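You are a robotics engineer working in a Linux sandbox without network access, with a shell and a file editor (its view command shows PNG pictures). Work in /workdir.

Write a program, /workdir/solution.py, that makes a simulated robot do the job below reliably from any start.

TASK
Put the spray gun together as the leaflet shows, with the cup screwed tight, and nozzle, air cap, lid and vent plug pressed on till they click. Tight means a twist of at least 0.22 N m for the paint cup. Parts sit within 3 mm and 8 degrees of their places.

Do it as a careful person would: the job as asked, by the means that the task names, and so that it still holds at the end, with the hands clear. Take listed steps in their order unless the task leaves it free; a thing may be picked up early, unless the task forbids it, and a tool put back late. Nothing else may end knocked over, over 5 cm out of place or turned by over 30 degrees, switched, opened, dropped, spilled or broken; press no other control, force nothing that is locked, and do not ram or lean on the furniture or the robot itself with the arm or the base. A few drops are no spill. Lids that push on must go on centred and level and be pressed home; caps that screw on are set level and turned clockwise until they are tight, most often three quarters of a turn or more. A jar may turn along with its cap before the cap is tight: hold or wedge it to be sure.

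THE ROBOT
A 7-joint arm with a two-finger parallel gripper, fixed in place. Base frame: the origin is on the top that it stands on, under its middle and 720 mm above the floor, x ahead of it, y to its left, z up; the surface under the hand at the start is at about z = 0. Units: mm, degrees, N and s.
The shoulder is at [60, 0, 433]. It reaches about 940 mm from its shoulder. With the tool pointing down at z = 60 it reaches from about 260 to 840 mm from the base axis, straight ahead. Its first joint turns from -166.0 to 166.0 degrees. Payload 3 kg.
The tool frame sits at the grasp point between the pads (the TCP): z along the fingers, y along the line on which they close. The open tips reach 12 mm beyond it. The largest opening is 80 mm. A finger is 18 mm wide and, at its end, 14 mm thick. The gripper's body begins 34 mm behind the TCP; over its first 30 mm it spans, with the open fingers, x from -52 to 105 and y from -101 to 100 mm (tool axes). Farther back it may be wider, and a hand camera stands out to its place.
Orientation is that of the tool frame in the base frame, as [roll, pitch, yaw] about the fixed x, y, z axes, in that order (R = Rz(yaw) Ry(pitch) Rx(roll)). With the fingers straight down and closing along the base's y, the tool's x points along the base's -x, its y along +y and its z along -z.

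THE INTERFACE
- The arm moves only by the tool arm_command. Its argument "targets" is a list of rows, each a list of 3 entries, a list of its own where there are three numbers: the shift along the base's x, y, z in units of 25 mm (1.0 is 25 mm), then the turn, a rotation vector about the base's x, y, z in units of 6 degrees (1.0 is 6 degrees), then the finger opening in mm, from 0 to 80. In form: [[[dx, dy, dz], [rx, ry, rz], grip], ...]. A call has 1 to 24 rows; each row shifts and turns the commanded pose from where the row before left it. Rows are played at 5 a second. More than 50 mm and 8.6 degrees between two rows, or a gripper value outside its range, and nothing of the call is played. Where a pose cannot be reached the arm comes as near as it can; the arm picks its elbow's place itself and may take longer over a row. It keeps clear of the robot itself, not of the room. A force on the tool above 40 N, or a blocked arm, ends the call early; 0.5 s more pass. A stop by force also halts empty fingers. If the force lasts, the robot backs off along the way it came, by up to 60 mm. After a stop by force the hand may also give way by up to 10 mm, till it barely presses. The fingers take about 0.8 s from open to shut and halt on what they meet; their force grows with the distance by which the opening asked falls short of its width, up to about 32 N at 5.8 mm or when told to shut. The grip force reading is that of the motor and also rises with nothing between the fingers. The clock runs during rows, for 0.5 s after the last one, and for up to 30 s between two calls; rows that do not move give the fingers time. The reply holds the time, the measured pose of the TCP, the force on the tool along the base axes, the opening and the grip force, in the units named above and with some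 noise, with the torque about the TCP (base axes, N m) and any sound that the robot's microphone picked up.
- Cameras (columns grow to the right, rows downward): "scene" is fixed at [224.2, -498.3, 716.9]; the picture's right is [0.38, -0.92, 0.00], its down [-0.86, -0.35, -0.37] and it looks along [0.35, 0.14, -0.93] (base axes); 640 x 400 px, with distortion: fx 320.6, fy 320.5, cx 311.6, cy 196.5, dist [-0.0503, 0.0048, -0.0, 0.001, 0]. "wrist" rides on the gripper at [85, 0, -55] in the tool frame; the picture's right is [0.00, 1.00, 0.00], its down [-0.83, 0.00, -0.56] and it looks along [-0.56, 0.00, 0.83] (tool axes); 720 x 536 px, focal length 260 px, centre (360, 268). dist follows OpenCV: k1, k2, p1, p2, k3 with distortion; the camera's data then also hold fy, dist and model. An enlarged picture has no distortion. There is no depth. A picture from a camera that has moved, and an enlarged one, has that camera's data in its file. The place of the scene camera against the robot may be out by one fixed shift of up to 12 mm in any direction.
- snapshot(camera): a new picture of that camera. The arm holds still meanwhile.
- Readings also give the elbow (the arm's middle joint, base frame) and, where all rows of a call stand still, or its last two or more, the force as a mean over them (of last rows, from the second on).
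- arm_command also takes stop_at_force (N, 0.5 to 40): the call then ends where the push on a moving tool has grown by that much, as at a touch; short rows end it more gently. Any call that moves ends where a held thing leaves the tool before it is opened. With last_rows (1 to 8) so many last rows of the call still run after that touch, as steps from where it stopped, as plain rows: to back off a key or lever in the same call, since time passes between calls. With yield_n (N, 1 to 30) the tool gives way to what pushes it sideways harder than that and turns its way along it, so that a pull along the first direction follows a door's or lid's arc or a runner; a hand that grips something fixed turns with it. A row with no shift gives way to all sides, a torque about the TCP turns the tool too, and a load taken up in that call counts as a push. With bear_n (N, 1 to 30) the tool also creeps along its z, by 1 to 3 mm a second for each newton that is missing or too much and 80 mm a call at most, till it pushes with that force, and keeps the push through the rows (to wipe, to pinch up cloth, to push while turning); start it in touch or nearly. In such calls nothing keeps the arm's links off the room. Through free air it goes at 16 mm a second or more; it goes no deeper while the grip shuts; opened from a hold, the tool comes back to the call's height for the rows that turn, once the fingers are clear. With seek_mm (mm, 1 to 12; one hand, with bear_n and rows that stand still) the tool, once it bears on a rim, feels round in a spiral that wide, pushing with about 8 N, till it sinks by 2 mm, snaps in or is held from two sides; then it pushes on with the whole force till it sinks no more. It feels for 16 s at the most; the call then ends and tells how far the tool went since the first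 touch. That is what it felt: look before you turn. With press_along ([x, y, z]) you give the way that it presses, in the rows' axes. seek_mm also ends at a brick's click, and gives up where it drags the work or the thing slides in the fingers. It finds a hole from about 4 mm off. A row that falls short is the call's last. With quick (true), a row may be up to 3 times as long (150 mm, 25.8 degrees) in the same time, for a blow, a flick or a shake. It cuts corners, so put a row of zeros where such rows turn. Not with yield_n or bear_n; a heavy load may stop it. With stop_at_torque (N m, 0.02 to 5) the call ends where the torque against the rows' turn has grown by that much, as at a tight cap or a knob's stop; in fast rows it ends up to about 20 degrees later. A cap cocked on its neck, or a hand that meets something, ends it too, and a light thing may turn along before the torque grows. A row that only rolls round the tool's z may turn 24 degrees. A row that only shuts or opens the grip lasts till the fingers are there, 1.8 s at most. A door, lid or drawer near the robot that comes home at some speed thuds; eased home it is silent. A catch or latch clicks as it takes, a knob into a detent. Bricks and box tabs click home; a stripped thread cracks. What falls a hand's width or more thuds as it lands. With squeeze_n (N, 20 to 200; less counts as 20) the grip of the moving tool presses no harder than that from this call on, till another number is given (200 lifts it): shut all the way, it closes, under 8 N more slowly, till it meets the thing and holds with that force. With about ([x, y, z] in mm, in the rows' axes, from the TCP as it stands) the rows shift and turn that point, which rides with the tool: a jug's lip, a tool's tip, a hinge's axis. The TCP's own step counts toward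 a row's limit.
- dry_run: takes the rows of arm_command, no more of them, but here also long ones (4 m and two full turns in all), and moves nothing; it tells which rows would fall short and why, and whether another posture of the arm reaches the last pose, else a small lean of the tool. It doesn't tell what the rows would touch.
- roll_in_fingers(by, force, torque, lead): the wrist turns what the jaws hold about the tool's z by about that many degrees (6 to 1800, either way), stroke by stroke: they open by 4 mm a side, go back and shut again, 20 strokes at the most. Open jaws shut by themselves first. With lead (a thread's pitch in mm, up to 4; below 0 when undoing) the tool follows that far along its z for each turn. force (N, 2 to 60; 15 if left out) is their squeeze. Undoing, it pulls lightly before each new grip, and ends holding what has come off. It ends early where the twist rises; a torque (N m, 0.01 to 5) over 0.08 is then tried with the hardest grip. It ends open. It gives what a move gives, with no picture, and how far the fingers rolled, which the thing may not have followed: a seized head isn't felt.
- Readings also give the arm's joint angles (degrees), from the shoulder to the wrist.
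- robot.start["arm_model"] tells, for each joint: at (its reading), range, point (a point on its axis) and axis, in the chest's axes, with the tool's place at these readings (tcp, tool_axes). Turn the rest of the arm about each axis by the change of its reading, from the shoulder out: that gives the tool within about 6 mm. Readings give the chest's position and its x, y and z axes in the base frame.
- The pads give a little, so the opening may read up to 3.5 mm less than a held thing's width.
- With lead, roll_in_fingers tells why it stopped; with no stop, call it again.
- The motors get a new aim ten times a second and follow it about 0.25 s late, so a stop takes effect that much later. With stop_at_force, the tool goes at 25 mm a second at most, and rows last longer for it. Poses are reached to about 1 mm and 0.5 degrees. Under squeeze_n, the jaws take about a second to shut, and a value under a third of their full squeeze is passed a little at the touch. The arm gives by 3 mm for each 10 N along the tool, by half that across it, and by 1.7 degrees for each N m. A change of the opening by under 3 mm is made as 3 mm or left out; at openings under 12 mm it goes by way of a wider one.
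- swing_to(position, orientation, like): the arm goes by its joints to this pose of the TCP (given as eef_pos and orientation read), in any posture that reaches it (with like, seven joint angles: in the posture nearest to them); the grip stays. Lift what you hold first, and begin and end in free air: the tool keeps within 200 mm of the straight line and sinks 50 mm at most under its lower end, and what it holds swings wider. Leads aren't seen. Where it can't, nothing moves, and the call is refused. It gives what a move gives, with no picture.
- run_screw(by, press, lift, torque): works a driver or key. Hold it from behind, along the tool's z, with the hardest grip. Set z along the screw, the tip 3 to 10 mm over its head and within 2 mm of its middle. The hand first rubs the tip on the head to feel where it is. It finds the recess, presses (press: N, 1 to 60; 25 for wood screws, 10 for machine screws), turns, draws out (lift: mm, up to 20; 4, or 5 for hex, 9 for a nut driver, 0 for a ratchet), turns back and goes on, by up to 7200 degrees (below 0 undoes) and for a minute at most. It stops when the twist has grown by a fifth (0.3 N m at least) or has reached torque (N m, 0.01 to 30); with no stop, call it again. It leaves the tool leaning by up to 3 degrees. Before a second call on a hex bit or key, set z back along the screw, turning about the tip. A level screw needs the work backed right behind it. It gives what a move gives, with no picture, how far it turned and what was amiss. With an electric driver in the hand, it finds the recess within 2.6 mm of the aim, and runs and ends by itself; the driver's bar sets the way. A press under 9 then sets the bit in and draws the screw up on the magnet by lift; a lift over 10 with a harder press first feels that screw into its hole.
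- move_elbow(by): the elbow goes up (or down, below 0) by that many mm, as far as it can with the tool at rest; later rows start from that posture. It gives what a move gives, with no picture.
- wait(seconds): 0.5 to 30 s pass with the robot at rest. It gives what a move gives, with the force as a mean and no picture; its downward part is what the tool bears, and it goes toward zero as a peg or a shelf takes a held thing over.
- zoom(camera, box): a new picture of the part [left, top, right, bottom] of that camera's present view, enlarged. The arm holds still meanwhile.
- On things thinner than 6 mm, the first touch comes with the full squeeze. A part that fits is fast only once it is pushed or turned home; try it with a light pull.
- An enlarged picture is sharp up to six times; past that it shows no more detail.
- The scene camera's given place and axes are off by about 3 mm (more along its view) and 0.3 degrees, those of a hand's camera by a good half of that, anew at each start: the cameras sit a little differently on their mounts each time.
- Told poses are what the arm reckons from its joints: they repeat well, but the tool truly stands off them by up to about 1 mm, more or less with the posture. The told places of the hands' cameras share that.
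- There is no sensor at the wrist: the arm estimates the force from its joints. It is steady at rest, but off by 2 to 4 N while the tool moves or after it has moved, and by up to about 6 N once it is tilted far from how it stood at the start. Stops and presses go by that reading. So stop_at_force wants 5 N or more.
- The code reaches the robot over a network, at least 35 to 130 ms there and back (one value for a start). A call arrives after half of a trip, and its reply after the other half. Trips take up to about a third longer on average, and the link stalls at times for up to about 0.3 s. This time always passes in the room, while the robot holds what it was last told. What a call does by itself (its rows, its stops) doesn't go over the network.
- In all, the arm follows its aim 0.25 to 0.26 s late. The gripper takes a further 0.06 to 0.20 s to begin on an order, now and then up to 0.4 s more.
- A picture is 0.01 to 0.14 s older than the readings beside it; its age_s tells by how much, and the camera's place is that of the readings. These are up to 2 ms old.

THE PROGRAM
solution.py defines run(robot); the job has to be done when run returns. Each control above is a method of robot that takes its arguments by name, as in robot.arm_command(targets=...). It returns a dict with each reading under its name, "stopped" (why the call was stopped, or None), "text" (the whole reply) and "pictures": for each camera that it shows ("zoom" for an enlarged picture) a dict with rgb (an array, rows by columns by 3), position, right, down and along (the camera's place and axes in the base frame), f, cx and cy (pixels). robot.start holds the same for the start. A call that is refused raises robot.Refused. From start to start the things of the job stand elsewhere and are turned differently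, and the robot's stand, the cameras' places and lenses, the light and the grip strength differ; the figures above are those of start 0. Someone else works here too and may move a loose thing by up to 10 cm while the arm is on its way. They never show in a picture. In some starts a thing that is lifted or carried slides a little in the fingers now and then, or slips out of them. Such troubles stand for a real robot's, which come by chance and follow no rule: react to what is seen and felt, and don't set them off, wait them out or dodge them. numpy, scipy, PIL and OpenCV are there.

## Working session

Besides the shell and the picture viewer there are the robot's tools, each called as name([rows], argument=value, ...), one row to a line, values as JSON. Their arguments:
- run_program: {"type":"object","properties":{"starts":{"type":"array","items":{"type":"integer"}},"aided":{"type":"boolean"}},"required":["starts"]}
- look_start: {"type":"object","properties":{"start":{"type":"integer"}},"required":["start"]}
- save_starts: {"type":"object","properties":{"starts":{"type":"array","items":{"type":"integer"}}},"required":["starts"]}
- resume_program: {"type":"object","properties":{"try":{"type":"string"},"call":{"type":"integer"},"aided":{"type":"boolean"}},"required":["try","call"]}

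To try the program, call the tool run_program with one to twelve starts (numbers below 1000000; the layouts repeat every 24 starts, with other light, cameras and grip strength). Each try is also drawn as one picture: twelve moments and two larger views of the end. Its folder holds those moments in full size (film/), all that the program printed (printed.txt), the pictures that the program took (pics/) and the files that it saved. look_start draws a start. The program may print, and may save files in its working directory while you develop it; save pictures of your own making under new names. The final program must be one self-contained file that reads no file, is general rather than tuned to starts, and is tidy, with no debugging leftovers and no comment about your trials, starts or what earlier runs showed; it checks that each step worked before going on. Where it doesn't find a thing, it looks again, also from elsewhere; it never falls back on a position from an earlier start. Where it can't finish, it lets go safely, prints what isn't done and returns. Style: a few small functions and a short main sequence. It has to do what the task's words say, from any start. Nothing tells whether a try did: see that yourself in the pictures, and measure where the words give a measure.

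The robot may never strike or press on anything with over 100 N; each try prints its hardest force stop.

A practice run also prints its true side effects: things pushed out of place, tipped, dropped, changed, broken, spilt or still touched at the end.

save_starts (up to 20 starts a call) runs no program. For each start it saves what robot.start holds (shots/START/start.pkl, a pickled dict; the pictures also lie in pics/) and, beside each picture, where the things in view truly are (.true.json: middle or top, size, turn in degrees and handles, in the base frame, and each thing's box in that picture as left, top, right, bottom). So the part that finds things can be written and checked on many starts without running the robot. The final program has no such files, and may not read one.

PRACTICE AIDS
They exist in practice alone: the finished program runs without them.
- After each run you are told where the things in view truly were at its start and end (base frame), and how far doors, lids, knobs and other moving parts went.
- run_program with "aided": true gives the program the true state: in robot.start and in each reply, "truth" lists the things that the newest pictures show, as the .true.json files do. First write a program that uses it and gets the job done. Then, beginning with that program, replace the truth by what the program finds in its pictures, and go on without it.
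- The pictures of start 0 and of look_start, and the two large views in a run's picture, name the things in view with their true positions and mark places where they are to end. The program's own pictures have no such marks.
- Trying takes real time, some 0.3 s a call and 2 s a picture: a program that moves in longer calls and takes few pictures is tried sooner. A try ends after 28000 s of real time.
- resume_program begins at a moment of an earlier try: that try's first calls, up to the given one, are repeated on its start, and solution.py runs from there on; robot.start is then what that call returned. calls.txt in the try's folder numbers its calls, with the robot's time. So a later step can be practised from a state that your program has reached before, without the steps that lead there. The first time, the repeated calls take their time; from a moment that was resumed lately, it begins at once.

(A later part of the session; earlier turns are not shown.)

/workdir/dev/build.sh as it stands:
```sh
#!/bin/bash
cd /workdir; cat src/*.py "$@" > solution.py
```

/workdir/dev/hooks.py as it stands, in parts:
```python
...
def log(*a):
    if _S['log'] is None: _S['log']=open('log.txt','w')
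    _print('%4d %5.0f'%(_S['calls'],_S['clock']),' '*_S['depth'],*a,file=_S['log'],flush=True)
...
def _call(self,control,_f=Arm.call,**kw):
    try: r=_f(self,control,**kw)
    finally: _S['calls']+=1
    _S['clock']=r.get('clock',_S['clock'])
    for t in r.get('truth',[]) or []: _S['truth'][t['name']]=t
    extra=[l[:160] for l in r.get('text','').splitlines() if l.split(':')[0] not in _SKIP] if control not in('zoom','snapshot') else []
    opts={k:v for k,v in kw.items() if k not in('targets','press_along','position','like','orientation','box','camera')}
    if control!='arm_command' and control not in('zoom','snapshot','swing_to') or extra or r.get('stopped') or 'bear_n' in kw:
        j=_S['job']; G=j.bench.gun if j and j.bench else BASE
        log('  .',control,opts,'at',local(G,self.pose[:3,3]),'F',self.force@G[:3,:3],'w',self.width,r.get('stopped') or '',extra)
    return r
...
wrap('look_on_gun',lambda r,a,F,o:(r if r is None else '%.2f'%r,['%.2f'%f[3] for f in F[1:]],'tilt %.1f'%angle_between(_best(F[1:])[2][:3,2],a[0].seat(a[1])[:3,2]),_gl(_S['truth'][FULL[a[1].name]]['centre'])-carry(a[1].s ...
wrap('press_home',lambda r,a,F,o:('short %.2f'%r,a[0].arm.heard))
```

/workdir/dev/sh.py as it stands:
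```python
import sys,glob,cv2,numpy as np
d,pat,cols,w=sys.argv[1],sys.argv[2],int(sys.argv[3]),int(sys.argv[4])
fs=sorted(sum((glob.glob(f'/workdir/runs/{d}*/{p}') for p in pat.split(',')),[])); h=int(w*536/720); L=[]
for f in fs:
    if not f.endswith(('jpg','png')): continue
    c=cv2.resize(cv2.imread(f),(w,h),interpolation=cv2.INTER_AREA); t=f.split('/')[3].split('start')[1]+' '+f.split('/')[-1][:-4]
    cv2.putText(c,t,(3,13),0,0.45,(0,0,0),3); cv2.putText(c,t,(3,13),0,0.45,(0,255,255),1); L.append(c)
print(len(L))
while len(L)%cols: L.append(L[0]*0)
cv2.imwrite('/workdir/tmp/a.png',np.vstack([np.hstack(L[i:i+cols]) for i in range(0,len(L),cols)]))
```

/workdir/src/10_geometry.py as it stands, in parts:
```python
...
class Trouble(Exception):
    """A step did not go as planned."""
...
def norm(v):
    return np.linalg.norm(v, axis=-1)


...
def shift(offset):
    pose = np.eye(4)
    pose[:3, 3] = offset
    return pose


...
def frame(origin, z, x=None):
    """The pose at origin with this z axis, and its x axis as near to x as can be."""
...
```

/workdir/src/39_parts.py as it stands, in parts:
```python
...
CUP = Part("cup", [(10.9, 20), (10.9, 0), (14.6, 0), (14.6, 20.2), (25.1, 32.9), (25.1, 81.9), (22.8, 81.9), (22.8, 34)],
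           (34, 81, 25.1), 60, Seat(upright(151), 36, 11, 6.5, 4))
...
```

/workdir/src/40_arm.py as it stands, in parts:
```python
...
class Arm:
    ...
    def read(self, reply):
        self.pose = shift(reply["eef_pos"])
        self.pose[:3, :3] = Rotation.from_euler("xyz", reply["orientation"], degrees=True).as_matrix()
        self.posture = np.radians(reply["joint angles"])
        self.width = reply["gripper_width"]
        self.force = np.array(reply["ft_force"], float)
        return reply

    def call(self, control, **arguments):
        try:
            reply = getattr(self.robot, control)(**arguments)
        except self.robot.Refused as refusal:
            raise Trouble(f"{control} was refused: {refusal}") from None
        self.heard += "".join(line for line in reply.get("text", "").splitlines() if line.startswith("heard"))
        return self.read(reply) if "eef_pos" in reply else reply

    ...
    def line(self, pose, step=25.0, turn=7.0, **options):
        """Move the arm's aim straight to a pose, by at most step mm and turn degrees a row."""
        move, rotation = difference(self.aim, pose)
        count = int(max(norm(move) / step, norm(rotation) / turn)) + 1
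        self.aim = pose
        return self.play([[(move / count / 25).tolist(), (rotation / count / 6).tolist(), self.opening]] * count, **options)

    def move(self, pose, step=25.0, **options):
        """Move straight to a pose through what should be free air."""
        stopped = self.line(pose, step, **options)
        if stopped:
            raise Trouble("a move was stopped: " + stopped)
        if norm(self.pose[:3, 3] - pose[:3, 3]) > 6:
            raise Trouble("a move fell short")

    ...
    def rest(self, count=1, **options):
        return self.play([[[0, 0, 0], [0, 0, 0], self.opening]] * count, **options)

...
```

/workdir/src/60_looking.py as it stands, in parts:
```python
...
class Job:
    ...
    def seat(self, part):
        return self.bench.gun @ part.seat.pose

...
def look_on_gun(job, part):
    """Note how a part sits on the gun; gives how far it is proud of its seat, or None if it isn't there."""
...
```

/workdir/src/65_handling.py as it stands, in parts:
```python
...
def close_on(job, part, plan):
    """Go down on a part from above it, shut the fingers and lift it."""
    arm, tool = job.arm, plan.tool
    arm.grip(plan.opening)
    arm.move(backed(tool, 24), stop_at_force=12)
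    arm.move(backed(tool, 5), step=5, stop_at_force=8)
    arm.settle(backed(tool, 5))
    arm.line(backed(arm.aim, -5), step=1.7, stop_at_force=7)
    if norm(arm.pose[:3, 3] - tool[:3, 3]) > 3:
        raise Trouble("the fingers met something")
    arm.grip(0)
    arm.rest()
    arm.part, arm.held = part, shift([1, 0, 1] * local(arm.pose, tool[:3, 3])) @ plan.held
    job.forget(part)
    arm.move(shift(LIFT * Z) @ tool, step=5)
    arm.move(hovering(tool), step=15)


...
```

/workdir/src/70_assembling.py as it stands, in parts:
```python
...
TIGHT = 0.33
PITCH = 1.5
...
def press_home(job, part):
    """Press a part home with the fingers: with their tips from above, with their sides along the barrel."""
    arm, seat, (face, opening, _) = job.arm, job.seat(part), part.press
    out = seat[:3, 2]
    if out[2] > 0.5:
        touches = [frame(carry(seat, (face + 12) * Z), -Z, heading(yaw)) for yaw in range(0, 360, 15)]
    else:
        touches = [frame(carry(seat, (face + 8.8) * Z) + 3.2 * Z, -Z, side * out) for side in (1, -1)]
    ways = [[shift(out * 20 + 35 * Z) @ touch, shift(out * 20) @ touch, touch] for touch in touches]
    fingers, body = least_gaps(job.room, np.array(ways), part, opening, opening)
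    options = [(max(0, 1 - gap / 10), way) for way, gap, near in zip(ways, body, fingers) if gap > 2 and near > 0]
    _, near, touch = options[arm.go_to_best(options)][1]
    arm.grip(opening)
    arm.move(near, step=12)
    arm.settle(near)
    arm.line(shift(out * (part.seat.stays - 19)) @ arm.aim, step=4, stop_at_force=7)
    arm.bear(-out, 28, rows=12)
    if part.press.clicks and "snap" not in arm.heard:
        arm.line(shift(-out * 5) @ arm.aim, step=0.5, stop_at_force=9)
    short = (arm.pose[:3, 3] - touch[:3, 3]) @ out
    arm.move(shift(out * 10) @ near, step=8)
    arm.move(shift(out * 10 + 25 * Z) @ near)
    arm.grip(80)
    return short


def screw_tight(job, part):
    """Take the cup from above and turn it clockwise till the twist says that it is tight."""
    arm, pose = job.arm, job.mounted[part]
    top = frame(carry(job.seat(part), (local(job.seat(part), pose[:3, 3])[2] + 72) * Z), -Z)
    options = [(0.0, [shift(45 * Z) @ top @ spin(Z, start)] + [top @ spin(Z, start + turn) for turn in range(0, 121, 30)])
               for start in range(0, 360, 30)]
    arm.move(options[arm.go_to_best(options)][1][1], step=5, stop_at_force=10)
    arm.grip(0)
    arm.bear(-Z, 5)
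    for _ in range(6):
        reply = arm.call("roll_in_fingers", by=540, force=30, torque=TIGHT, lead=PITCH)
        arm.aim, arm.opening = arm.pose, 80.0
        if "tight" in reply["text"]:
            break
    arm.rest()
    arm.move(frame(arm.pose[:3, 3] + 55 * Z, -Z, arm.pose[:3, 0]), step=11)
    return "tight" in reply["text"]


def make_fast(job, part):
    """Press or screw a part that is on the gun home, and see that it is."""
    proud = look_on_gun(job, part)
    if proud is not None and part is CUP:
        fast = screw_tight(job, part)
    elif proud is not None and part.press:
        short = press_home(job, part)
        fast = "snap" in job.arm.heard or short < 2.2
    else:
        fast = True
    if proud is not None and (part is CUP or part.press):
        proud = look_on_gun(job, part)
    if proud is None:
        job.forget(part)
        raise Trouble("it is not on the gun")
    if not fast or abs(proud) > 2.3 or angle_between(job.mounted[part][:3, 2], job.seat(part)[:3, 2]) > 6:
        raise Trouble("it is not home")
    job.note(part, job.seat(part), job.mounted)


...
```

```bash
cd /workdir && cut -c1-250 runs/017_start2/log.txt | head -70
```

```text
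   2     1  calibrate_camera ['0.86'] [-0.23  1.18  4.07 -0.02  0.    0.01] 0.0s
   5     4  find_gun [528.87 107.32  -0.  ] ['0.59', '0.33', '0.29', '0.25'] v001_gun 1.2s
   8     7  find_leaflet 0.60 [-68. 228.   0.] [152. 138. 113.] v002_leaflet 0.6s
  18    19  measure_gun [ 0.45 -0.14 -0.91 -0.02  0.02  0.54] 0.67 0.7s
  18    19  survey
  21    22    part_sightings nozzle [('0.38/0.44', [-267.0, -133.0, 11.0], 137)] 0.4s
  21    22    part_sightings air cap [] 0.1s
  21    22    part_sightings strainer [('0.55/0.52', [-267.0, -136.0, 19.0], 0)] 0.2s
  21    22    part_sightings seal [('0.75/0.70', [-270.0, -55.0, 28.0], 0)] 0.1s
  21    22    part_sightings cup [('0.61/0.56', [-161.0, -66.0, 25.0], 90), ('0.36/0.30', [-256.0, 87.0, 20.0], 97)] 0.9s
  21    22    part_sightings sieve [('0.21/0.15', [-202.0, -400.0, 16.0], 150), ('0.20/0.15', [-202.0, -400.0, 16.0], 150)] 0.7s
  21    22    part_sightings lid [('0.32/0.26', [-103.0, 9.0, 23.0], 2), ('0.28/0.19', [-13.0, -25.0, 23.0], 126)] 0.7s
  21    22    part_sightings vent plug [('0.67/0.59', [28.0, -128.0, 8.0], 90)] 0.3s
  24    28     part_sightings cup [('0.67/0.67', [-160.0, -67.0, 24.0], 91)] 0.5s
  24    28    best_sighting v003_closecup 0.5s
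  27    33     part_sightings strainer [('0.79/0.79', [-267.0, -135.0, 19.0], 1)] 0.2s
  27    33    best_sighting v004_closestrainer 0.2s
  27    33   identify v005_survey ['nozzle', 'air cap', 'sieve', 'lid'] 4.6s
  30    37    part_sightings nozzle [('0.57/0.64', [213.0, -21.0, 27.0], 90)] 0.3s
  30    37    part_sightings air cap [('0.65/0.64', [289.0, -20.0, 35.0], 90)] 0.2s
  30    37    part_sightings sieve [('0.77/0.75', [109.0, -54.0, 16.0], 1), ('0.33/0.31', [285.0, -18.0, 39.0], 67)] 0.8s
  30    37    part_sightings lid [('0.73/0.67', [257.0, 126.0, 18.0], 0), ('0.30/0.19', [20.0, -23.0, 23.0], 127)] 0.6s
  33    42     part_sightings nozzle [('0.73/0.71', [213.0, -21.0, 28.0], 89)] 0.4s
  33    42    best_sighting v006_closenozzle 0.4s
  33    42   identify v007_survey [] 2.8s
  33    42  survey
  33    42  take nozzle
  33    42   choose_taking nozzle direct c1.7 lean -90 tilt 1 open 12 held [-14.22   0.     7.2 ] at [213. -21.  28.] 1.6s
  36    47   look_before_taking [ 0.08 -0.7  -0.01  0.44 -0.44  0.14] 0.76 err [-0.28 -0.25 -0.61] v008_prenozzle 0.1s
  36    47   close_on nozzle
  50    62  look_in_hand True [ 0.12 -0.58 -0.03  0.02 -1.85 -0.64] 0.68  w 17.9 err [ 0.36 -1.07  0.05] v009_handnozzle 0.1s
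  50    62  put_on nozzle
  54    66   look_in_hand True [-0.37  0.01 -0.17 -0.01  0.07  0.4 ] 0.71  w 17.9 err [ 0.75 -0.41  0.  ] v010_handnozzle 0.1s
  56    67   look_at_seat [ 0.02  0.19 -0.15] 0.72 v011_seatnozzle 0.3s
  63    78     . arm_command {'bear_n': 14, 'seek_mm': 2.5} at [ 57.48  -0.34 131.1 ] F [ 0.57 -0.85  0.1 ] w 17.9 stopped in row 3: it sank and bears again, or is held from two sides; the commanded pose is now the measured one ['the tool went since 
  68    84   look_at_seat [ 0.06  0.02 -0.45] 0.72  0.2s
  68    84  look_on_gun 5.81 ['0.34', '0.67', '0.67'] tilt 0.1 [ 5.24 -0.76  0.  ] v012_onnozzle 0.3s
  77    96     . arm_command {'bear_n': 28} at [ 66.18  -0.4  128.6 ] F [27.79  1.79  7.  ] w 14.4  ['heard: snap']
  78    97  >>> Trouble with the nozzle: a move fell short.
  78    97  get_clear
  81   100   look_at_seat [ 0.    0.14 -0.01] 0.83  0.2s
  81   100  look_on_gun 0.08 ['0.64', '0.63', '0.63'] tilt 1.2 [ 0.29 -0.06  0.  ] v013_onnozzle 0.3s
  89   110     . arm_command {'bear_n': 28} at [ 65.97  -0.19 127.9 ] F [27.86  1.72  7.7 ] w 14.4  []
  90   111  >>> Trouble with the nozzle: a move fell short.
  90   111  get_clear
  92   112   look_at_seat [ 0.    0.16 -0.02] 0.81  0.2s
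  92   112  look_on_gun 0.11 ['0.65', '0.64', '0.50'] tilt 1.0 [ 0.29 -0.06  0.  ] v014_onnozzle 0.3s
 100   123     . arm_command {'bear_n': 28} at [ 66.11  -0.33 127.7 ] F [28.    1.15  8.8 ] w 14.4  []
 101   124  >>> Trouble with the nozzle: a move fell short.
 101   124  get_clear
 103   125   look_at_seat [ 0.01  0.06 -0.1 ] 0.81  0.2s
 103   125  look_on_gun 0.07 ['0.65', '0.65', '0.60'] tilt 1.0 [ 0.29 -0.06  0.  ] v015_onnozzle 0.3s
 111   136     . arm_command {'bear_n': 28} at [ 66.04  -0.12 127.9 ] F [26.16 -1.25  7.8 ] w 14.4  []
 112   137  >>> Trouble with the nozzle: a move fell short.
 112   137  get_clear
 114   138   look_at_seat [ 0.01  0.02 -0.1 ] 0.81  0.2s
 114   138  look_on_gun 0.14 ['0.65', '0.64', '0.28'] tilt 1.0 [ 0.29 -0.06  0.  ] v016_onnozzle 0.3s
 122   148     . arm_command {'bear_n': 28} at [ 66.11  -0.05 127.7 ] F [28.71 -0.54  5.4 ] w 14.4  []
 123   150  >>> Trouble with the nozzle: a move fell short.
 123   150  get_clear
 125   151   look_at_seat [ 0.01  0.03 -0.27] 0.81  0.2s
 125   151  look_on_gun 0.11 ['0.62', '0.62', '0.30'] tilt 0.8 [ 0.29 -0.06  0.  ] v017_onnozzle 0.3s
 129   158     . arm_command {'bear_n': 28} at [ 66.11  -0.33 127.6 ] F [26.66 -0.76  5.4 ] w 14.4  []
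 130   159  >>> Trouble with the nozzle: a move fell short.
 130   159  get_clear
 132   160   look_at_seat [ 0.01  0.09 -0.14] 0.81  0.2s
 132   160  look_on_gun 0.07 ['0.64', '0.63', '0.63'] tilt 0.9 [ 0.29 -0.06  0.  ] v018_onnozzle 0.3s
 140   170     . arm_command {'bear_n': 28} at [ 66.18  -0.26 128.4 ] F [27.5   1.93  8.4 ] w 14.4  []
 141   172  >>> Trouble with the nozzle: a move fell short.
 141   172  get_clear
```

```bash
cd /workdir && cat > dev/ed.py <<'E'
def sub(f,a,b,n=1):
    f='/workdir/'+(f if '/' in f else __import__('glob').glob('/workdir/src/'+f+'*')[0][9:])
    s=open(f).read(); assert a in s,(f,a); open(f,'w').write(s.replace(a,b) if n==0 else s.replace(a,b,n))
def between(f,a,b,new):
    f='/workdir/'+(f if '/' in f else __import__('glob').glob('/workdir/src/'+f+'*')[0][9:])
    s=open(f).read(); i=s.index(a); j=s.index(b,i+1) if b else len(s); open(f,'w').write(s[:i]+new+s[j:])
E
python3 - <<'E'
exec(open('/workdir/dev/ed.py').read())
between('40','        stopped = self.line(pose, step, **options)','    def settle','''        for allowed in (2.5, 6.0):
            stopped = self.line(pose, step, **options)
            if stopped:
                raise Trouble("a move was stopped: " + stopped)
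            if norm(self.pose[:3, 3] - pose[:3, 3]) < allowed:
                return
            self.aim = self.pose
        raise Trouble("a move fell short")

''')
E
cat > dev/lg.sh <<'E'
#!/bin/bash
# lg.sh RUNGLOB [grep pattern]
for d in /workdir/runs/$1*; do echo "== $(basename $d)"; grep -v "part_sightings\|^ *[0-9]* *[0-9]* *\(survey\|take\|close_on\|put_on\)" $d/log.txt | grep -E "${2:-.}" | sed 's/stopped in row [0-9]*: //; s/; the commanded pose is now the measured one//; s/it sank and bears again, or is held from two sides/SANK/; s/the tool went since the first touch/went/; s/arm_command //; s/  */ /g; s/\[ /[/g' | cut -c1-${3:-220}; done
E
chmod +x dev/lg.sh; dev/build.sh dev/hooks.py
```

```text
(no output)
```

run_program(starts=[2], aided=true)

```text
start 2: the program ran to its end; ended at 1000 s after 375 calls; force stops 2, the hardest at 40 N; side effects: none; picture: runs/018_start2/film.png
truly, at the start (base frame, mm): paint strainer middle [623.0, 392.0, 19.0], turned 113.0 degrees; cup seal middle [681.0, 337.0, 29.0], turned -135.0 degrees; cup sieve middle [414.0, 68.0, 16.0], turned -171.0 degrees; fluid nozzle middle [364.0, -29.0, 28.0], turned -45.0 degrees; air cap middle [310.0, -83.0, 35.0], turned 45.0 degrees; paint cup middle [595.0, 267.0, 24.0], turned -24.0 degrees; cup lid middle [437.0, -163.0, 18.0], turned -120.0 degrees; vent plug middle [418.0, 178.0, 8.0], turned 150.0 degrees
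truly, at the end (base frame, mm): paint strainer middle [529.0, 107.0, 168.0], turned 92.0 degrees; cup seal middle [529.0, 107.0, 149.0], turned -177.0 degrees; cup sieve middle [414.0, 68.0, 16.0], turned -171.0 degrees; air cap middle [490.0, 68.0, 125.0], turned 135.0 degrees; paint cup middle [529.0, 107.0, 192.0], turned -27.0 degrees; cup lid middle [437.0, -163.0, 18.0], turned -120.0 degrees; vent plug middle [418.0, 178.0, 8.0], turned 150.0 degrees
Trouble with the seal: a move was stopped: stopped in row 2: the force on the tool passed its limit at 40 N (the readings are from after the stop); the commanded pose is now the measured one.
Trouble with the cup: it is not home.
Trouble with the cup: it is not home.
Trouble with the cup: it is not home.
Trouble with the cup: it is not home.
Trouble with the cup: it is not home.
Trouble with the cup: it is not home.
Trouble with the cup: it is not home.
Stopped, as the cup would not go on. Not done: cup, sieve, lid, vent plug.
```

```bash
cd /workdir && dev/lg.sh 018 . 300 | sed -n '20,78p'
```

```text
 80 98 press_home short 0.76 heard: snap 0.1s
 82 99 look_at_seat [-0. -0.1 0.04] 0.74 0.2s
 82 99 look_on_gun 0.28 ['0.62', '0.62', '0.31'] tilt 0.6 [0.28 -0.08 0. ] v013_onnozzle 0.3s
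 82 99 >>> The nozzle is on.
 82 99 choose_taking air cap direct c1.0 lean -90 tilt 5 open 12 held [-12.5 0. 3.2] at [289. -20. 35.] 2.1s
 85 104 look_before_taking [-1. -0.89 -0.02 -13.81 -13.97 -0.48] 0.69 err [-0.12 -0.68 0.14] v014_preaircap 0.4s
 85 104 choose_taking air cap direct c1.2 lean -90 tilt 5 open 12 held [-12.5 0. 3.2] at [290. -20. 35.] 1.2s
 88 108 look_before_taking [-0. -0.09 -0. 0.29 0.29 0.07] 0.70 err [-0.11 -0.78 0.14] v015_preaircap 0.4s
 99 121 look_in_hand True [0.25 -0.46 0.1 -0.29 -0.16 0.02] 0.59 w 33.6 err [0.35 -1.19 0.13] v016_handaircap 0.1s
 103 126 look_in_hand True [-0.11 0.02 -0.07 -0.44 -0.11 0.18] 0.60 w 33.6 err [0.28 -0.19 -0.43] v017_handaircap 0.1s
 105 127 look_at_seat [0.06 -0.25 -0.24] 0.72 v018_seataircap 0.3s
 112 139 . {'bear_n': 14, 'seek_mm': 2.5} at [52.24 1.48 127.8 ] F [0.14 -0.71 -0.7 ] w 33.6 SANK ['went: [0.5, -0.7, -0.2]', 'stopped in row 3: it sank and bears again, or is held from two sides; the commanded pose is now the measured one']
 117 144 look_at_seat [0.09 -0.1 -0.23] 0.61 0.2s
 117 144 look_on_gun 2.13 ['0.50', '0.66', '0.66'] tilt 3.3 [2.12 -0.78 -1. ] v019_onaircap 0.4s
 125 155 . {'bear_n': 28} at [82.22 -0.06 128.4 ] F [27.58 1.99 7.9 ] w 13.8 ['heard: snap']
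 129 160 press_home short 0.42 heard: snap 0.1s
 131 161 look_at_seat [0.01 0.37 -0.14] 0.73 0.2s
 131 161 look_on_gun 0.13 ['0.60', '0.59', '0.59'] tilt 1.0 [-0.01 -0.08 0. ] v020_onaircap 0.4s
 131 161 >>> The air cap is on.
 131 161 choose_taking strainer direct c0.3 lean -0 tilt 1 open 12 held [0. 0. 29.7] at [-267. -136. 19.] 1.1s
 136 170 look_before_taking [0.49 -0.3 -0.02 0.34 0.53 -0.04] 0.81 err [0.33 -0.41 -0.28] v021_prestrainer 0.1s
 150 184 look_in_hand True [-0.22 -0.31 -0.18 0.26 1.35 -0. ] 0.76 w 10.9 err [0.23 0.21 -0.81] v022_handstrainer 0.1s
 155 190 look_in_hand True [-0.32 -0.37 -0.25 -0. -2.79 -0. ] 0.80 w 10.9 err [0.57 -0.15 0.46] v023_handstrainer 0.1s
 157 191 look_at_seat [0.02 0.13 -0.6 ] 0.72 v024_seatstrainer 0.4s
 164 203 . {'bear_n': 8, 'seek_mm': 2.5} at [1.47 1.59 178.3 ] F [1.13 2.12 -0.3 ] w 10.9 SANK ['went: [0.2, -1.7, 0.1]', 'stopped in row 3: it sank and bears again, or is held from two sides; the commanded pose is now the measured one']
 169 208 look_at_seat [-0.17 0.28 -0.77] 0.75 0.4s
 169 208 look_on_gun 0.35 ['0.82', '0.82', '0.77', '0.32', '0.34'] tilt 0.7 [0.34 -0.11 0.05] v025_onstrainer 0.6s
 169 208 >>> The strainer is on.
 169 208 choose_taking seal direct c3.5 lean 0 tilt 0 open 12 held [0. 0. 12.6] at [-270. -55. 28.] 2.2s
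 173 215 look_before_taking [0.58 0.24 -0.01 0.04 0.37 0. ] 0.77 err [0.94 -0.23 -0.77] v026_preseal 0.1s
 184 227 look_in_hand True [-0.05 -0.27 0.14 -0.17 -2.19 -0. ] 0.62 w 27.5 err [0.83 0.14 0.1 ] v027_handseal 0.1s
 188 232 look_in_hand True [-0.09 -0.24 0.14 0.02 -0.13 -0. ] 0.63 w 27.5 err [0.71 -0.48 -0.24] v028_handseal 0.1s
 190 234 look_at_seat [0.14 0.17 -0.8 ] 0.76 v029_seatseal 0.5s
 195 248 . {'bear_n': 14, 'seek_mm': 2.5} at [0.98 0.25 158.9 ] F [-1.56 0.71 -0.4 ] w 27.5 SANK ['went: [-0.5, -0.3, -10.5]', 'stopped in row 3: it sank and bears again, or is held from two sides; the commanded pose is now the measured one']
 200 252 look_at_seat [0.09 0.13 -0.63] 0.73 0.3s
 200 252 look_on_gun -0.16 ['0.75', '0.74', '0.71', '0.35', '0.38', '0.26'] tilt 2.1 [0.34 -0.11 0.25] v030_onseal 0.5s
 209 264 . {'bear_n': 28} at [0.34 -0.25 163.2 ] F [8.91 -4.8 27. ] w 22.1 []
 210 265 . {} at [0.48 -0.25 163.4 ] F [-0.14 0.28 0.9 ] w 22.1 the force on the tool passed its limit at 40 N (the readings are from after the stop) ['stopped in row 2: the force on the tool passed its limit at 40 N (the readings are from after the stop); the commanded pose is now the measured one'
 210 265 >>> Trouble with the seal: a move was stopped: the force on the tool passed its limit at 40 N (the readings are from after the stop).
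 210 265 get_clear
 213 268 look_at_seat [-0.21 0.19 -0.51] 0.74 0.4s
 213 268 look_on_gun -0.74 ['0.74', '0.73', '0.42', '0.32', '0.31', '0.25'] tilt 0.1 [0.34 -0.11 0.25] v031_onseal 0.6s
 218 275 . {'bear_n': 28} at [0.98 -0.46 163.3 ] F [-0.14 -0.71 1.4 ] w 22.1 the force on the tool passed its limit at 40 N (the readings are from after the stop) ['stopped in row 4: the force on the tool passed its limit at 40 N (the readings are from after the stop); the commanded pose is now the 
 221 278 press_home short 0.30 0.3s
 223 279 look_at_seat [0.06 0.17 -0.79] 0.75 0.4s
 223 279 look_on_gun -0.75 ['0.73', '0.71', '0.69', '0.28', '0.35', '0.29'] tilt 0.6 [0.34 -0.11 0.25] v032_onseal 0.6s
 223 279 >>> The seal is on.
 223 279 choose_taking cup direct c1.3 lean 60 tilt 31 open 12 held [50.45 0. 32.33] at [-160. -66. 24.] 1.0s
 228 287 look_before_taking [1.3 -0.92 -0. 0.07 0.16 -0.3 ] 0.69 err [2.29 -0.21 0.49] v033_precup 0.1s
 242 302 look_in_hand True [-0.12 -0.49 -0.41 0.08 0.01 -0.13] 0.62 w 49.3 err [1.76 -0.2 0.74] v034_handcup 0.1s
 247 310 look_in_hand True [-0.5 0.19 -0.52 -0.01 -0.99 0.02] 0.61 w 49.3 err [0.45 0.28 -0.27] v035_handcup 0.1s
 249 311 look_at_seat [-0.38 -0.09 -0.23] 0.58 v036_seatcup 0.6s
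 256 336 . {'bear_n': 8, 'seek_mm': 2.5} at [-1.78 2.02 214.4 ] F [-2.9 -2.62 9.1 ] w 49.3 ['went: [0.7, -0.4, 0.0]']
 262 342 look_at_seat [-0.58 -0.33 -0.3 ] 0.66 0.4s
 262 342 look_on_gun 4.03 ['0.42', '0.58', '0.58', '0.34'] tilt 0.7 [0.34 -0.11 4.05] v037_oncup 0.8s
 262 342 screw_tight cup
 268 353 . {'bear_n': 5} at [-0.72 0.81 227.2 ] F [1.06 -0.78 4.9 ] w 49.9 []
 269 386 . roll_in_fingers {'by': 540, 'force': 30, 'torque': 0.33, 'lead': 1.5} at [0.27 -0.32 225.1 ] F [-1.34 -0.07 -0.7 ] w 74.9 ['fingers rolled: 540.0', 'strokes: 4']
 270 428 . roll_in_fingers {'by': 540, 'force': 30, 'torque': 0.33, 'lead': 1.5} at [0.41 0.25 222.9 ] F [0.78 -1.91 -0.6 ] w 74.9 ['fingers rolled: 540.0', 'strokes: 5']
```

```bash
cd /workdir && dev/lg.sh 018 . 400 | sed -n '79,100p'; sed -n '205,222p' runs/018_start2/calls.txt | cut -c1-300
```

```text
 271 440 . roll_in_fingers {'by': 540, 'force': 30, 'torque': 0.33, 'lead': 1.5} at [0.48 0.32 222.7 ] F [-0.71 0.14 -0.3 ] w 74.9 the twist at the wrist rose to the torque asked for ['fingers rolled: 11.0', 'strokes: 2', 'stopped: the twist at the wrist rose to the torque asked for']
 272 452 . roll_in_fingers {'by': 540, 'force': 30, 'torque': 0.33, 'lead': 1.5} at [0.27 -0.03 222.8 ] F [1.91 1.2 0. ] w 75.2 the twist at the wrist rose to the torque asked for ['fingers rolled: 1.0', 'strokes: 2', 'stopped: the twist at the wrist rose to the torque asked for']
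 273 465 . roll_in_fingers {'by': 540, 'force': 30, 'torque': 0.33, 'lead': 1.5} at [0.48 0.32 222.5 ] F [-0.71 0.28 0.6 ] w 74.6 the twist at the wrist rose to the torque asked for ['fingers rolled: 1.0', 'strokes: 2', 'stopped: the twist at the wrist rose to the torque asked for']
 274 477 . roll_in_fingers {'by': 540, 'force': 30, 'torque': 0.33, 'lead': 1.5} at [0.48 0.04 222.3 ] F [-1.34 0.07 -1.9 ] w 73.6 the twist at the wrist rose to the torque asked for ['fingers rolled: 1.0', 'strokes: 2', 'stopped: the twist at the wrist rose to the torque asked for']
 278 480 look_at_seat [-0.04 -0.31 -0.89] 0.66 0.5s
 278 480 look_on_gun 0.25 ['0.65', '0.65', '0.64', '0.32'] tilt 0.0 [0.34 -0.11 0.05] v038_oncup 0.9s
 278 480 >>> Trouble with the cup: it is not home.
 278 480 get_clear
 280 482 look_at_seat [-0.07 -0.31 -0.9 ] 0.66 0.5s
 280 482 look_on_gun 0.24 ['0.65', '0.65', '0.65', '0.34'] tilt 0.0 [0.34 -0.11 0.05] v039_oncup 0.9s
 280 482 screw_tight cup
 284 493 . {'bear_n': 5} at [-0.08 -0.67 223.2 ] F [0.43 -5.37 5.3 ] w 49.9 []
 285 504 . roll_in_fingers {'by': 540, 'force': 30, 'torque': 0.33, 'lead': 1.5} at [0.13 -0.6 223.1 ] F [1.34 0.07 0.3 ] w 74.9 the twist at the wrist rose to the torque asked for ['fingers rolled: 0.0', 'strokes: 2', 'stopped: the twist at the wrist rose to the torque asked for']
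 286 516 . roll_in_fingers {'by': 540, 'force': 30, 'torque': 0.33, 'lead': 1.5} at [-0.08 -0.67 223. ] F [0.71 1.13 -0.5 ] w 74.9 the twist at the wrist rose to the torque asked for ['fingers rolled: 0.0', 'strokes: 2', 'stopped: the twist at the wrist rose to the torque asked for']
 287 528 . roll_in_fingers {'by': 540, 'force': 30, 'torque': 0.33, 'lead': 1.5} at [-0.44 -0.74 222.9 ] F [-0.57 2.12 0.9 ] w 76.2 the twist at the wrist rose to the torque asked for ['fingers rolled: 0.0', 'strokes: 2', 'stopped: the twist at the wrist rose to the torque asked for']
 288 541 . roll_in_fingers {'by': 540, 'force': 30, 'torque': 0.33, 'lead': 1.5} at [-0.65 -0.67 222.7 ] F [-0.71 0.85 -0.5 ] w 75.8 the twist at the wrist rose to the torque asked for ['fingers rolled: 0.0', 'strokes: 2', 'stopped: the twist at the wrist rose to the torque asked for']
 289 553 . roll_in_fingers {'by': 540, 'force': 30, 'torque': 0.33, 'lead': 1.5} at [-0.86 -0.74 222.6 ] F [0.5 -1.06 -0.4 ] w 75.8 the twist at the wrist rose to the torque asked for ['fingers rolled: 0.0', 'strokes: 2', 'stopped: the twist at the wrist rose to the torque asked for']
 290 565 . roll_in_fingers {'by': 540, 'force': 30, 'torque': 0.33, 'lead': 1.5} at [-1.07 -0.67 222.4 ] F [-0.92 0.07 -1.5 ] w 75.5 the twist at the wrist rose to the torque asked for ['fingers rolled: 1.0', 'strokes: 2', 'stopped: the twist at the wrist rose to the torque asked for']
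 294 568 look_at_seat [0.33 0.08 -1.13] 0.68 0.5s
 294 568 look_on_gun 1.14 ['0.62', '0.62', '0.62', '0.27'] tilt 0.6 [0.34 -0.11 0.05] v040_oncup 0.8s
 294 568 >>> Trouble with the cup: it is not home.
 294 568 get_clear
205 258.7 s arm_command
206 259.5 s arm_command
207 260.3 s arm_command
208 261.3 s arm_command
209 264.4 s arm_command
210 265.4 s arm_command
211 267.4 s arm_command
212 268.2 s arm_command
213 268.4 s zoom
214 270.2 s swing_to
215 271.4 s arm_command
216 272.2 s arm_command
217 273.3 s arm_command
218 274.6 s arm_command
219 276.0 s arm_command
220 277.0 s arm_command
221 278.4 s arm_command
222 279.3 s arm_command
```

```bash
cd /workdir && python3 - <<'E'
exec(open('/workdir/dev/ed.py').read())
between('70','''    arm.line(shift(out * (part.seat.stays - 19))''','''    arm.move(shift(out * 10) @ near, step=8)''','''    arm.line(shift(out * -22) @ arm.aim, step=2.0, stop_at_force=7)
    for force in (24, 32, 38) if clicks else (16, 24, 32):
        arm.line(shift(out * -17.9) @ arm.aim, step=0.75, stop_at_force=force)
        short = (arm.pose[:3, 3] - touch[:3, 3]) @ out
        if "snap" in arm.heard if clicks else short < 1.0:
            break
''')
sub('70','(face, opening, _)','(face, opening, clicks)')
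between('70','''        reply = arm.call("roll_in_fingers"''','''    arm.rest()
    arm.move(frame(arm''','''        stopped = arm.call("roll_in_fingers", by=720, force=30, torque=TIGHT, lead=PITCH)["stopped"]
        arm.aim, arm.opening = arm.pose, 80.0
        if stopped:
            break
''')
sub('70','return "tight" in reply["text"]','return "torque asked for" in (stopped or "")')
between('70','''    if proud is not None and part is CUP:''','''    if proud is None:''','''    fast = part is not CUP and (not part.press or not part.press.clicks and proud is not None and proud < 1.2)
    if proud is not None and not fast:
        fast = screw_tight(job, part) if part is CUP else press_home(job, part)
        proud = look_on_gun(job, part)
''')
sub('70','    return short\n','    return "snap" in arm.heard or short < 1.8\n')
sub('dev/hooks.py',"('short %.2f'%r,a[0].arm.heard)","(r,a[0].arm.heard)")
sub('dev/hooks.py',"if l.split(':')[0] not in _SKIP]","if l.split(':')[0] not in _SKIP and not l.startswith('stopped')]")
sub('dev/lg.sh',"s/arm_command //;","s/arm_command //; s/(the readings are from after the stop)//;")
E
dev/build.sh dev/hooks.py
```

```text
(no output)
```

run_program(starts=[2,3], aided=true)

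```text
start 2: the program ran to its end; ended at 633 s after 400 calls; force stops 1, the hardest at 40 N; side effects: none; picture: runs/019_start2/film.png
truly, at the start (base frame, mm): paint strainer middle [623.0, 392.0, 19.0], turned 113.0 degrees; cup seal middle [681.0, 337.0, 29.0], turned -135.0 degrees; cup sieve middle [414.0, 68.0, 16.0], turned -171.0 degrees; fluid nozzle middle [364.0, -29.0, 28.0], turned -45.0 degrees; air cap middle [310.0, -83.0, 35.0], turned 45.0 degrees; paint cup middle [595.0, 267.0, 24.0], turned -24.0 degrees; cup lid middle [437.0, -163.0, 18.0], turned -120.0 degrees; vent plug middle [418.0, 178.0, 8.0], turned 150.0 degrees
truly, at the end (base frame, mm): cup seal middle [529.0, 107.0, 149.0], turned -154.0 degrees; air cap middle [490.0, 68.0, 125.0], turned 135.0 degrees; paint cup middle [529.0, 107.0, 192.0], turned 0.0 degrees; cup lid middle [529.0, 107.0, 243.0], turned -35.0 degrees; vent plug middle [529.0, 107.0, 263.0], turned 154.0 degrees

start 3: the program ran to its end; ended at 686 s after 429 calls; force stops 2, the hardest at 41 N; side effects: gun plug on the floor; picture: runs/019_start3/film.png
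truly, at the start (base frame, mm): paint strainer middle [405.0, 463.0, 19.0], turned -1.0 degrees; cup seal middle [228.0, 262.0, 21.0], turned -2.0 degrees; cup sieve middle [641.0, 137.0, 16.0], turned 41.0 degrees; fluid nozzle middle [663.0, 277.0, 28.0], turned 90.0 degrees; air cap middle [740.0, 278.0, 35.0], turned 180.0 degrees; paint cup middle [368.0, 138.0, 24.0], turned -164.0 degrees; cup lid middle [493.0, 409.0, 18.0], turned -134.0 degrees; vent plug middle [212.0, 414.0, 8.0], turned -109.0 degrees
truly, at the end (base frame, mm): cup seal middle [451.0, 299.0, 149.0], turned -1.0 degrees; cup sieve middle [450.0, 297.0, 231.0], turned 52.0 degrees; air cap middle [506.0, 298.0, 125.0], turned 90.0 degrees; paint cup middle [450.0, 298.0, 192.0], turned 8.0 degrees; cup lid middle [450.0, 298.0, 243.0], turned -116.0 degrees
```

```bash
cd /workdir && dev/lg.sh 019_start2 . 250 | tail -32;  dev/lg.sh 019_start3 . 250 | tail -22; dev/lg.sh 019_start3 'snap|force|look_on|press_h' 200 | head -24
```

```text
 289 475 . {} at [2.24 -3.73 247.9 ] F [-1.34 -0.35 -1.6 ] w 17.0 the force on the tool passed its limit at 40 N []
 293 479 look_at_seat [0.14 -0.33 -1.02] 0.69 0.6s
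 293 479 look_on_gun 0.12 ['0.81', '0.81', '0.28', '0.27'] tilt 0.1 [1.04 -0.83 0.1 ] v041_onsieve 0.9s
 293 479 >>> The sieve is on.
 293 479 choose_taking lid direct c1.9 lean -0 tilt 0 open 12 held [0. 0. 12.83] at [257. 125. 18.] 1.5s
 297 486 look_before_taking [-0.02 -0.71 0.01 -0.05 0.01 -0.01] 0.81 err [-0.46 -0.57 0.03] v042_prelid 0.1s
 311 502 look_in_hand True [-0.11 0.31 -0.13 0.39 0.2 -0. ] 0.72 w 56.3 err [-0.61 0.32 0.26] v043_handlid 0.1s
 316 510 look_in_hand True [0.18 -0.9 0.41 -0. 0.22 0.1 ] 0.72 w 56.3 err [0.32 -0.92 -0.36] v044_handlid 0.1s
 318 511 look_at_seat [0.35 0.06 -1.14] 0.63 v045_seatlid 1.0s
 325 521 . {'bear_n': 14, 'seek_mm': 2.5} at [-0.09 -0.41 237.5 ] F [-0.42 1.56 1.1 ] w 56.3 SANK ['went: [-0.6, -0.5, -3.3]', 'heard: snap']
 330 526 look_at_seat [0.12 -0.05 -0.35] 0.73 0.8s
 330 526 look_on_gun -0.63 ['0.81', '0.81', '0.26', '0.21'] tilt 0.1 [0.33 -0.12 -1.05] v046_onlid 1.2s
 338 538 . {'stop_at_force': 7} at [-0.66 0.16 273.4 ] F [-0.42 1.13 0.5 ] w 2.6 the force on the tool changed by as much as was asked; the commanded pose now lies on the row's line, as far along as the tool got []
 339 542 . {'stop_at_force': 24} at [-0.87 0.23 273.4 ] F [-0.35 0.64 0. ] w 2.6 the force on the tool changed by as much as was asked; the commanded pose now lies on the row's line, as far along as the tool got []
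 342 546 press_home True heard: snap 0.4s
 344 546 look_at_seat [-0.02 -0.03 0.11] 0.61 0.8s
 344 546 look_on_gun -1.62 ['0.77', '0.77', '0.30', '0.25'] tilt 0.2 [0.33 -0.12 -1.05] v047_onlid 1.2s
 344 546 >>> The lid is on.
 344 546 choose_taking vent plug direct c5.7 lean 90 tilt 5 open 12 held [15.44 0. 9.2 ] at [28. -129. 8.] 2.4s
 349 558 look_before_taking [0.81 -0.14 -0. -0.37 0.22 0.22] 0.80 err [1.18 0.01 -0.08] v048_preventplug 0.1s
 363 573 look_in_hand True [-0.06 0.51 -0.19 0. -0.85 -0.22] 0.77 w 14.7 err [1.32 0.14 -0. ] v049_handventplug 0.1s
 370 584 look_in_hand True [-0.24 -0.91 -0.34 0.1 -0.29 0.18] 0.64 w 14.7 err [0.3 0.16 -0.23] v050_handventplug 0.1s
 372 586 look_at_seat [-0.56 0.19 -0.32] 0.81 v051_seatventplug 1.1s
 379 600 . {'bear_n': 14, 'seek_mm': 2.5} at [-4.27 6.88 270. ] F [-2.33 -0.21 1.6 ] w 14.7 SANK ['went: [0.1, 0.0, -4.8]']
 384 605 look_at_seat [-0.69 0.37 -0.72] 0.81 0.9s
 384 605 look_on_gun 0.08 ['0.93', '0.89', '0.37'] tilt 0.5 [0.33 -0.12 1.1 ] v052_onventplug 1.1s
 393 621 . {'stop_at_force': 7} at [0.26 -0.48 287.2 ] F [2.05 0.92 0.5 ] w 1.9 the force on the tool changed by as much as was asked; the commanded pose now lies on the row's line, as far along as the tool got []
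 394 625 . {'stop_at_force': 24} at [0.05 -0.27 285.6 ] F [-0.42 0.14 0.6 ] w 2.2 the force on the tool changed by as much as was asked; the commanded pose now lies on the row's line, as far along as the tool got ['heard: snap']
 397 629 press_home True heard: snap 0.4s
 399 630 look_at_seat [-0.11 0.15 -0.38] 0.74 0.9s
 399 630 look_on_gun -1.06 ['0.82', '0.81', '0.81'] tilt 1.7 [0.33 -0.12 -0.9 ] v053_onventplug 1.2s
 399 630 >>> The vent plug is on.
 364 584 best_sighting v050_closeventplug 0.4s
 364 584 look_before_taking [2.45 -2.19 5.36 -27.93 12.88 10.49] 0.80 err [-0.58 -1.01 -0.05] v051_preventplug 0.5s
 364 584 choose_taking vent plug direct c4.1 lean 60 tilt 29 open 12 held [12.79 0. 16.36] at [-238. 117. 8.] 0.2s
 368 589 look_before_taking [0.13 0.12 0.01 -0.01 0. 0.15] 0.88 err [-0.47 -0.88 -0.04] v052_preventplug 0.1s
 381 603 look_in_hand True [-0.35 -0.08 -0.62 -0.07 -0.12 -0.05] 0.87 w 14.7 err [0.3 -1.35 0.07] v053_handventplug 0.1s
 386 612 look_in_hand True [-0.56 0.81 -0.78 0.01 -0.1 -0.01] 0.78 w 14.7 err [0.42 -0.49 0.45] v054_handventplug 0.1s
 388 612 look_at_seat [0.91 0.23 -0.85] 0.87 v055_seatventplug 1.1s
 395 629 . {'bear_n': 14, 'seek_mm': 2.5} at [8.42 3.26 277.8 ] F [-3.81 -2.19 4.6 ] w 14.6 SANK ['went: [0.9, 0.3, -0.4]']
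 398 631 look_in_hand True [-0.17 -0.37 0.28 0.05 -2.82 -0.08] 0.82 w 14.6 err [1.94 -0.1 -0. ] v056_handventplug 0.1s
 400 632 look_at_seat [0.87 0.36 -0.87] 0.87 v057_seatventplug 1.0s
 407 645 . {'bear_n': 14, 'seek_mm': 4.0} at [7.12 2.87 277.5 ] F [-5.9 -1.48 4.1 ] w 14.8 SANK ['went: [-0.2, 0.3, -0.4]']
 409 647 . {} at [41.64 11.78 297.8 ] F [-3.8 -0.79 -0.3 ] w 23.8 ['heard: thud']
 411 650 . {} at [41.64 11.68 297.8 ] F [-3.8 -0.69 -0.2 ] w 80.0 ['heard: thud']
 412 650 look_at_seat [0.99 -0.2 -1.06] 0.86 0.9s
 412 650 look_on_gun 0.55 ['0.11', '0.50', '0.10'] tilt 2.7 [837.33 42.81 -926.9 ] v058_onventplug 1.2s
 413 654 . swing_to {} at [-0.39 0.19 341.3 ] F [0.3 -0.1 -2.4] w 80.0 ['heard: thud']
 422 672 . {'stop_at_force': 32} at [0.81 0.28 273.7 ] F [0.2 -0.2 -0.1] w 3.4 the force on the tool passed its limit at 40 N []
 423 677 . {'stop_at_force': 38} at [1.01 0.48 273.3 ] F [0.4 -0.4 1. ] w 3.4 the force on the tool passed its limit at 41 N []
 426 681 press_home True heard: thudheard: thudheard: thud 0.4s
 428 682 look_at_seat [0.76 -0.36 -1.27] 0.63 0.9s
 428 682 look_on_gun -0.22 ['0.37', '0.22', '0.26'] tilt 0.7 [837.33 42.81 -926.9 ] v059_onventplug 1.2s
 428 682 >>> The vent plug is on.
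== 019_start3
 66 86 look_on_gun 4.92 ['0.74', '0.75', '0.69'] tilt 1.4 [4.24 0.84 0. ] v011_onnozzle 0.3s
 74 97 . {'stop_at_force': 7} at [70.21 0.3 128.2 ] F [-0.6 0.7 -0.6] w 14.4 the force on the tool changed by as much as was asked; the commanded pose now lies on the row's line, as far along as the t
 75 101 . {'stop_at_force': 24} at [66.41 0.11 128.3 ] F [-0.5 1.3 -0.9] w 14.5 the force on the tool changed by as much as was asked; the commanded pose now lies on the row's line, as far along as th
 78 105 press_home True heard: snap 0.0s
 80 106 look_on_gun 0.43 ['0.71', '0.71', '0.38'] tilt 0.4 [0.24 0.85 0. ] v012_onnozzle 0.3s
 118 152 look_on_gun 2.12 ['0.55', '0.65', '0.67'] tilt 1.6 [1.71 0.84 -1. ] v018_onaircap 0.4s
 127 167 . {'stop_at_force': 24} at [82.01 -0.63 128.6 ] F [0.6 -0.5 -1.7] w 14.2 the force on the tool changed by as much as was asked; the commanded pose now lies on the row's line, as far along as 
 130 170 press_home True heard: snap 0.1s
 132 171 look_on_gun 0.32 ['0.63', '0.63', '0.63'] tilt 0.3 [0.71 0.84 0. ] v019_onaircap 0.4s
 168 227 look_on_gun 0.56 ['0.84', '0.84', '0.82', '0.39', '0.33'] tilt 0.4 [0.21 0.98 0.05] v024_onstrainer 0.6s
 203 274 look_on_gun 7.56 ['0.49', '0.48', '0.80', '0.78', '0.44', '0.48'] tilt 2.1 [1.21 0.98 8.25] v029_onseal 0.6s
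 211 285 . {'stop_at_force': 7} at [-0.39 -0.11 171.8 ] F [-0.21 -2.1 -0.6 ] w 22.4 the force on the tool changed by as much as was asked; the commanded pose now lies on the row's line, as far along a
 212 288 . {'stop_at_force': 16} at [-0.39 -0.01 171.5 ] F [0.9 -1.3 -0.7] w 22.4 the force on the tool changed by as much as was asked; the commanded pose now lies on the row's line, as far along as 
 216 297 press_home True 0.4s
 218 298 look_on_gun -0.86 ['0.74', '0.73', '0.44', '0.46', '0.42', '0.40'] tilt 1.0 [1.21 0.98 0.25] v030_onseal 0.7s
 253 348 look_on_gun 4.29 ['0.43', '0.62', '0.62', '0.40'] tilt 1.4 [0.21 0.98 4.05] v035_oncup 0.7s
 259 402 . roll_in_fingers {'by': 720, 'force': 30, 'torque': 0.33, 'lead': 1.5} at [0.31 0.98 223.7 ] F [-0.5 -1.5 -0.8] w 74.1 ['fingers rolled: 720.0', 'strokes: 5']
 260 442 . roll_in_fingers {'by': 720, 'force': 30, 'torque': 0.33, 'lead': 1.5} at [0.31 1.18 221.3 ] F [-0.21 -2. -2.7 ] w 73.6 the twist at the wrist rose to the torque asked for ['fingers rolled: 
 264 445 look_on_gun -0.60 ['0.69', '0.69', '0.69', '0.32'] tilt 0.3 [0.21 0.98 0.05] v036_oncup 0.8s
 301 490 look_on_gun -1.07 ['0.85', '0.85', '0.32', '0.27'] tilt 0.2 [0.21 -0.02 0.1 ] v041_onsieve 1.0s
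 339 547 . {'bear_n': 14, 'seek_mm': 2.5} at [0.81 1.18 241. ] F [-0.6 1.2 -0.3] w 55.8 SANK ['went: [-0.4, -0.3, -1.0]', 'heard: snap']
 344 552 look_on_gun -0.32 ['0.86', '0.86', '0.21', '0.27'] tilt 0.2 [0.21 0.98 -1.05] v048_onlid 1.2s
 353 568 . {'stop_at_force': 24} at [-0.09 0.39 273.4 ] F [0.5 -1.2 0.2] w 2.0 the force on the tool changed by as much as was asked; the commanded pose now lies on the row's line, as far along as the
```

```bash
cd /workdir && python3 dev/sh.py 019_start3 'v05[3-9]*.jpg' 4 400; dev/lg.sh 019_start2 . 250 | grep -B12 "sieve is on"; grep -n "^ 409\|^ 407" runs/019_start3/log.txt | cut -c1-400
```

```text
7
 258 420 look_at_seat [0.06 -0.41 -0.64] 0.69 0.4s
 258 420 look_on_gun -1.19 ['0.65', '0.65', '0.65', '0.32'] tilt 0.7 [0.33 -0.12 0.05] v036_oncup 0.8s
 258 420 >>> The cup is on.
 258 420 choose_taking sieve direct c3.5 lean 0 tilt 1 open 12 held [-3. -0. 33.18] at [109. -54. 16.] 1.5s
 262 427 look_before_taking [-0.38 -0.6 -0. 0.15 0.96 -0.07] 0.82 err [-0.33 -0.23 -0.12] v037_presieve 0.1s
 276 442 look_in_hand True [-0.07 0.23 -0.3 0.11 0.12 -0. ] 0.76 w 8.0 err [0.29 -0.5 0.29] v038_handsieve 0.1s
 281 450 look_in_hand True [0.03 0.22 -0.07 0.07 0.24 -0. ] 0.74 w 8.0 err [0.5 0.27 -0.3 ] v039_handsieve 0.1s
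 283 451 look_at_seat [-0.04 -0.3 -0.84] 0.70 v040_seatsieve 0.7s
 288 473 . {'bear_n': 8, 'seek_mm': 2.5} at [2.45 -3.52 247.4 ] F [-15.49 2.61 3.8 ] w 8.0 ['went: [-1.4, -0.4, -0.7]']
 289 475 . {} at [2.24 -3.73 247.9 ] F [-1.34 -0.35 -1.6 ] w 17.0 the force on the tool passed its limit at 40 N []
 293 479 look_at_seat [0.14 -0.33 -1.02] 0.69 0.6s
 293 479 look_on_gun 0.12 ['0.81', '0.81', '0.28', '0.27'] tilt 0.1 [1.04 -0.83 0.1 ] v041_onsieve 0.9s
 293 479 >>> The sieve is on.
160: 407   645     . arm_command {'bear_n': 14, 'seek_mm': 4.0} at [  7.12   2.87 277.5 ] F [-5.9  -1.48  4.1 ] w 14.8 stopped in row 3: it sank and bears again, or is held from two sides; the commanded pose is now the measured one ['the tool went since the first touch: [-0.2, 0.3, -0.4]']
161: 409   647     . arm_command {} at [ 41.64  11.78 297.8 ] F [-3.8  -0.79 -0.3 ] w 23.8  ['heard: thud']
```

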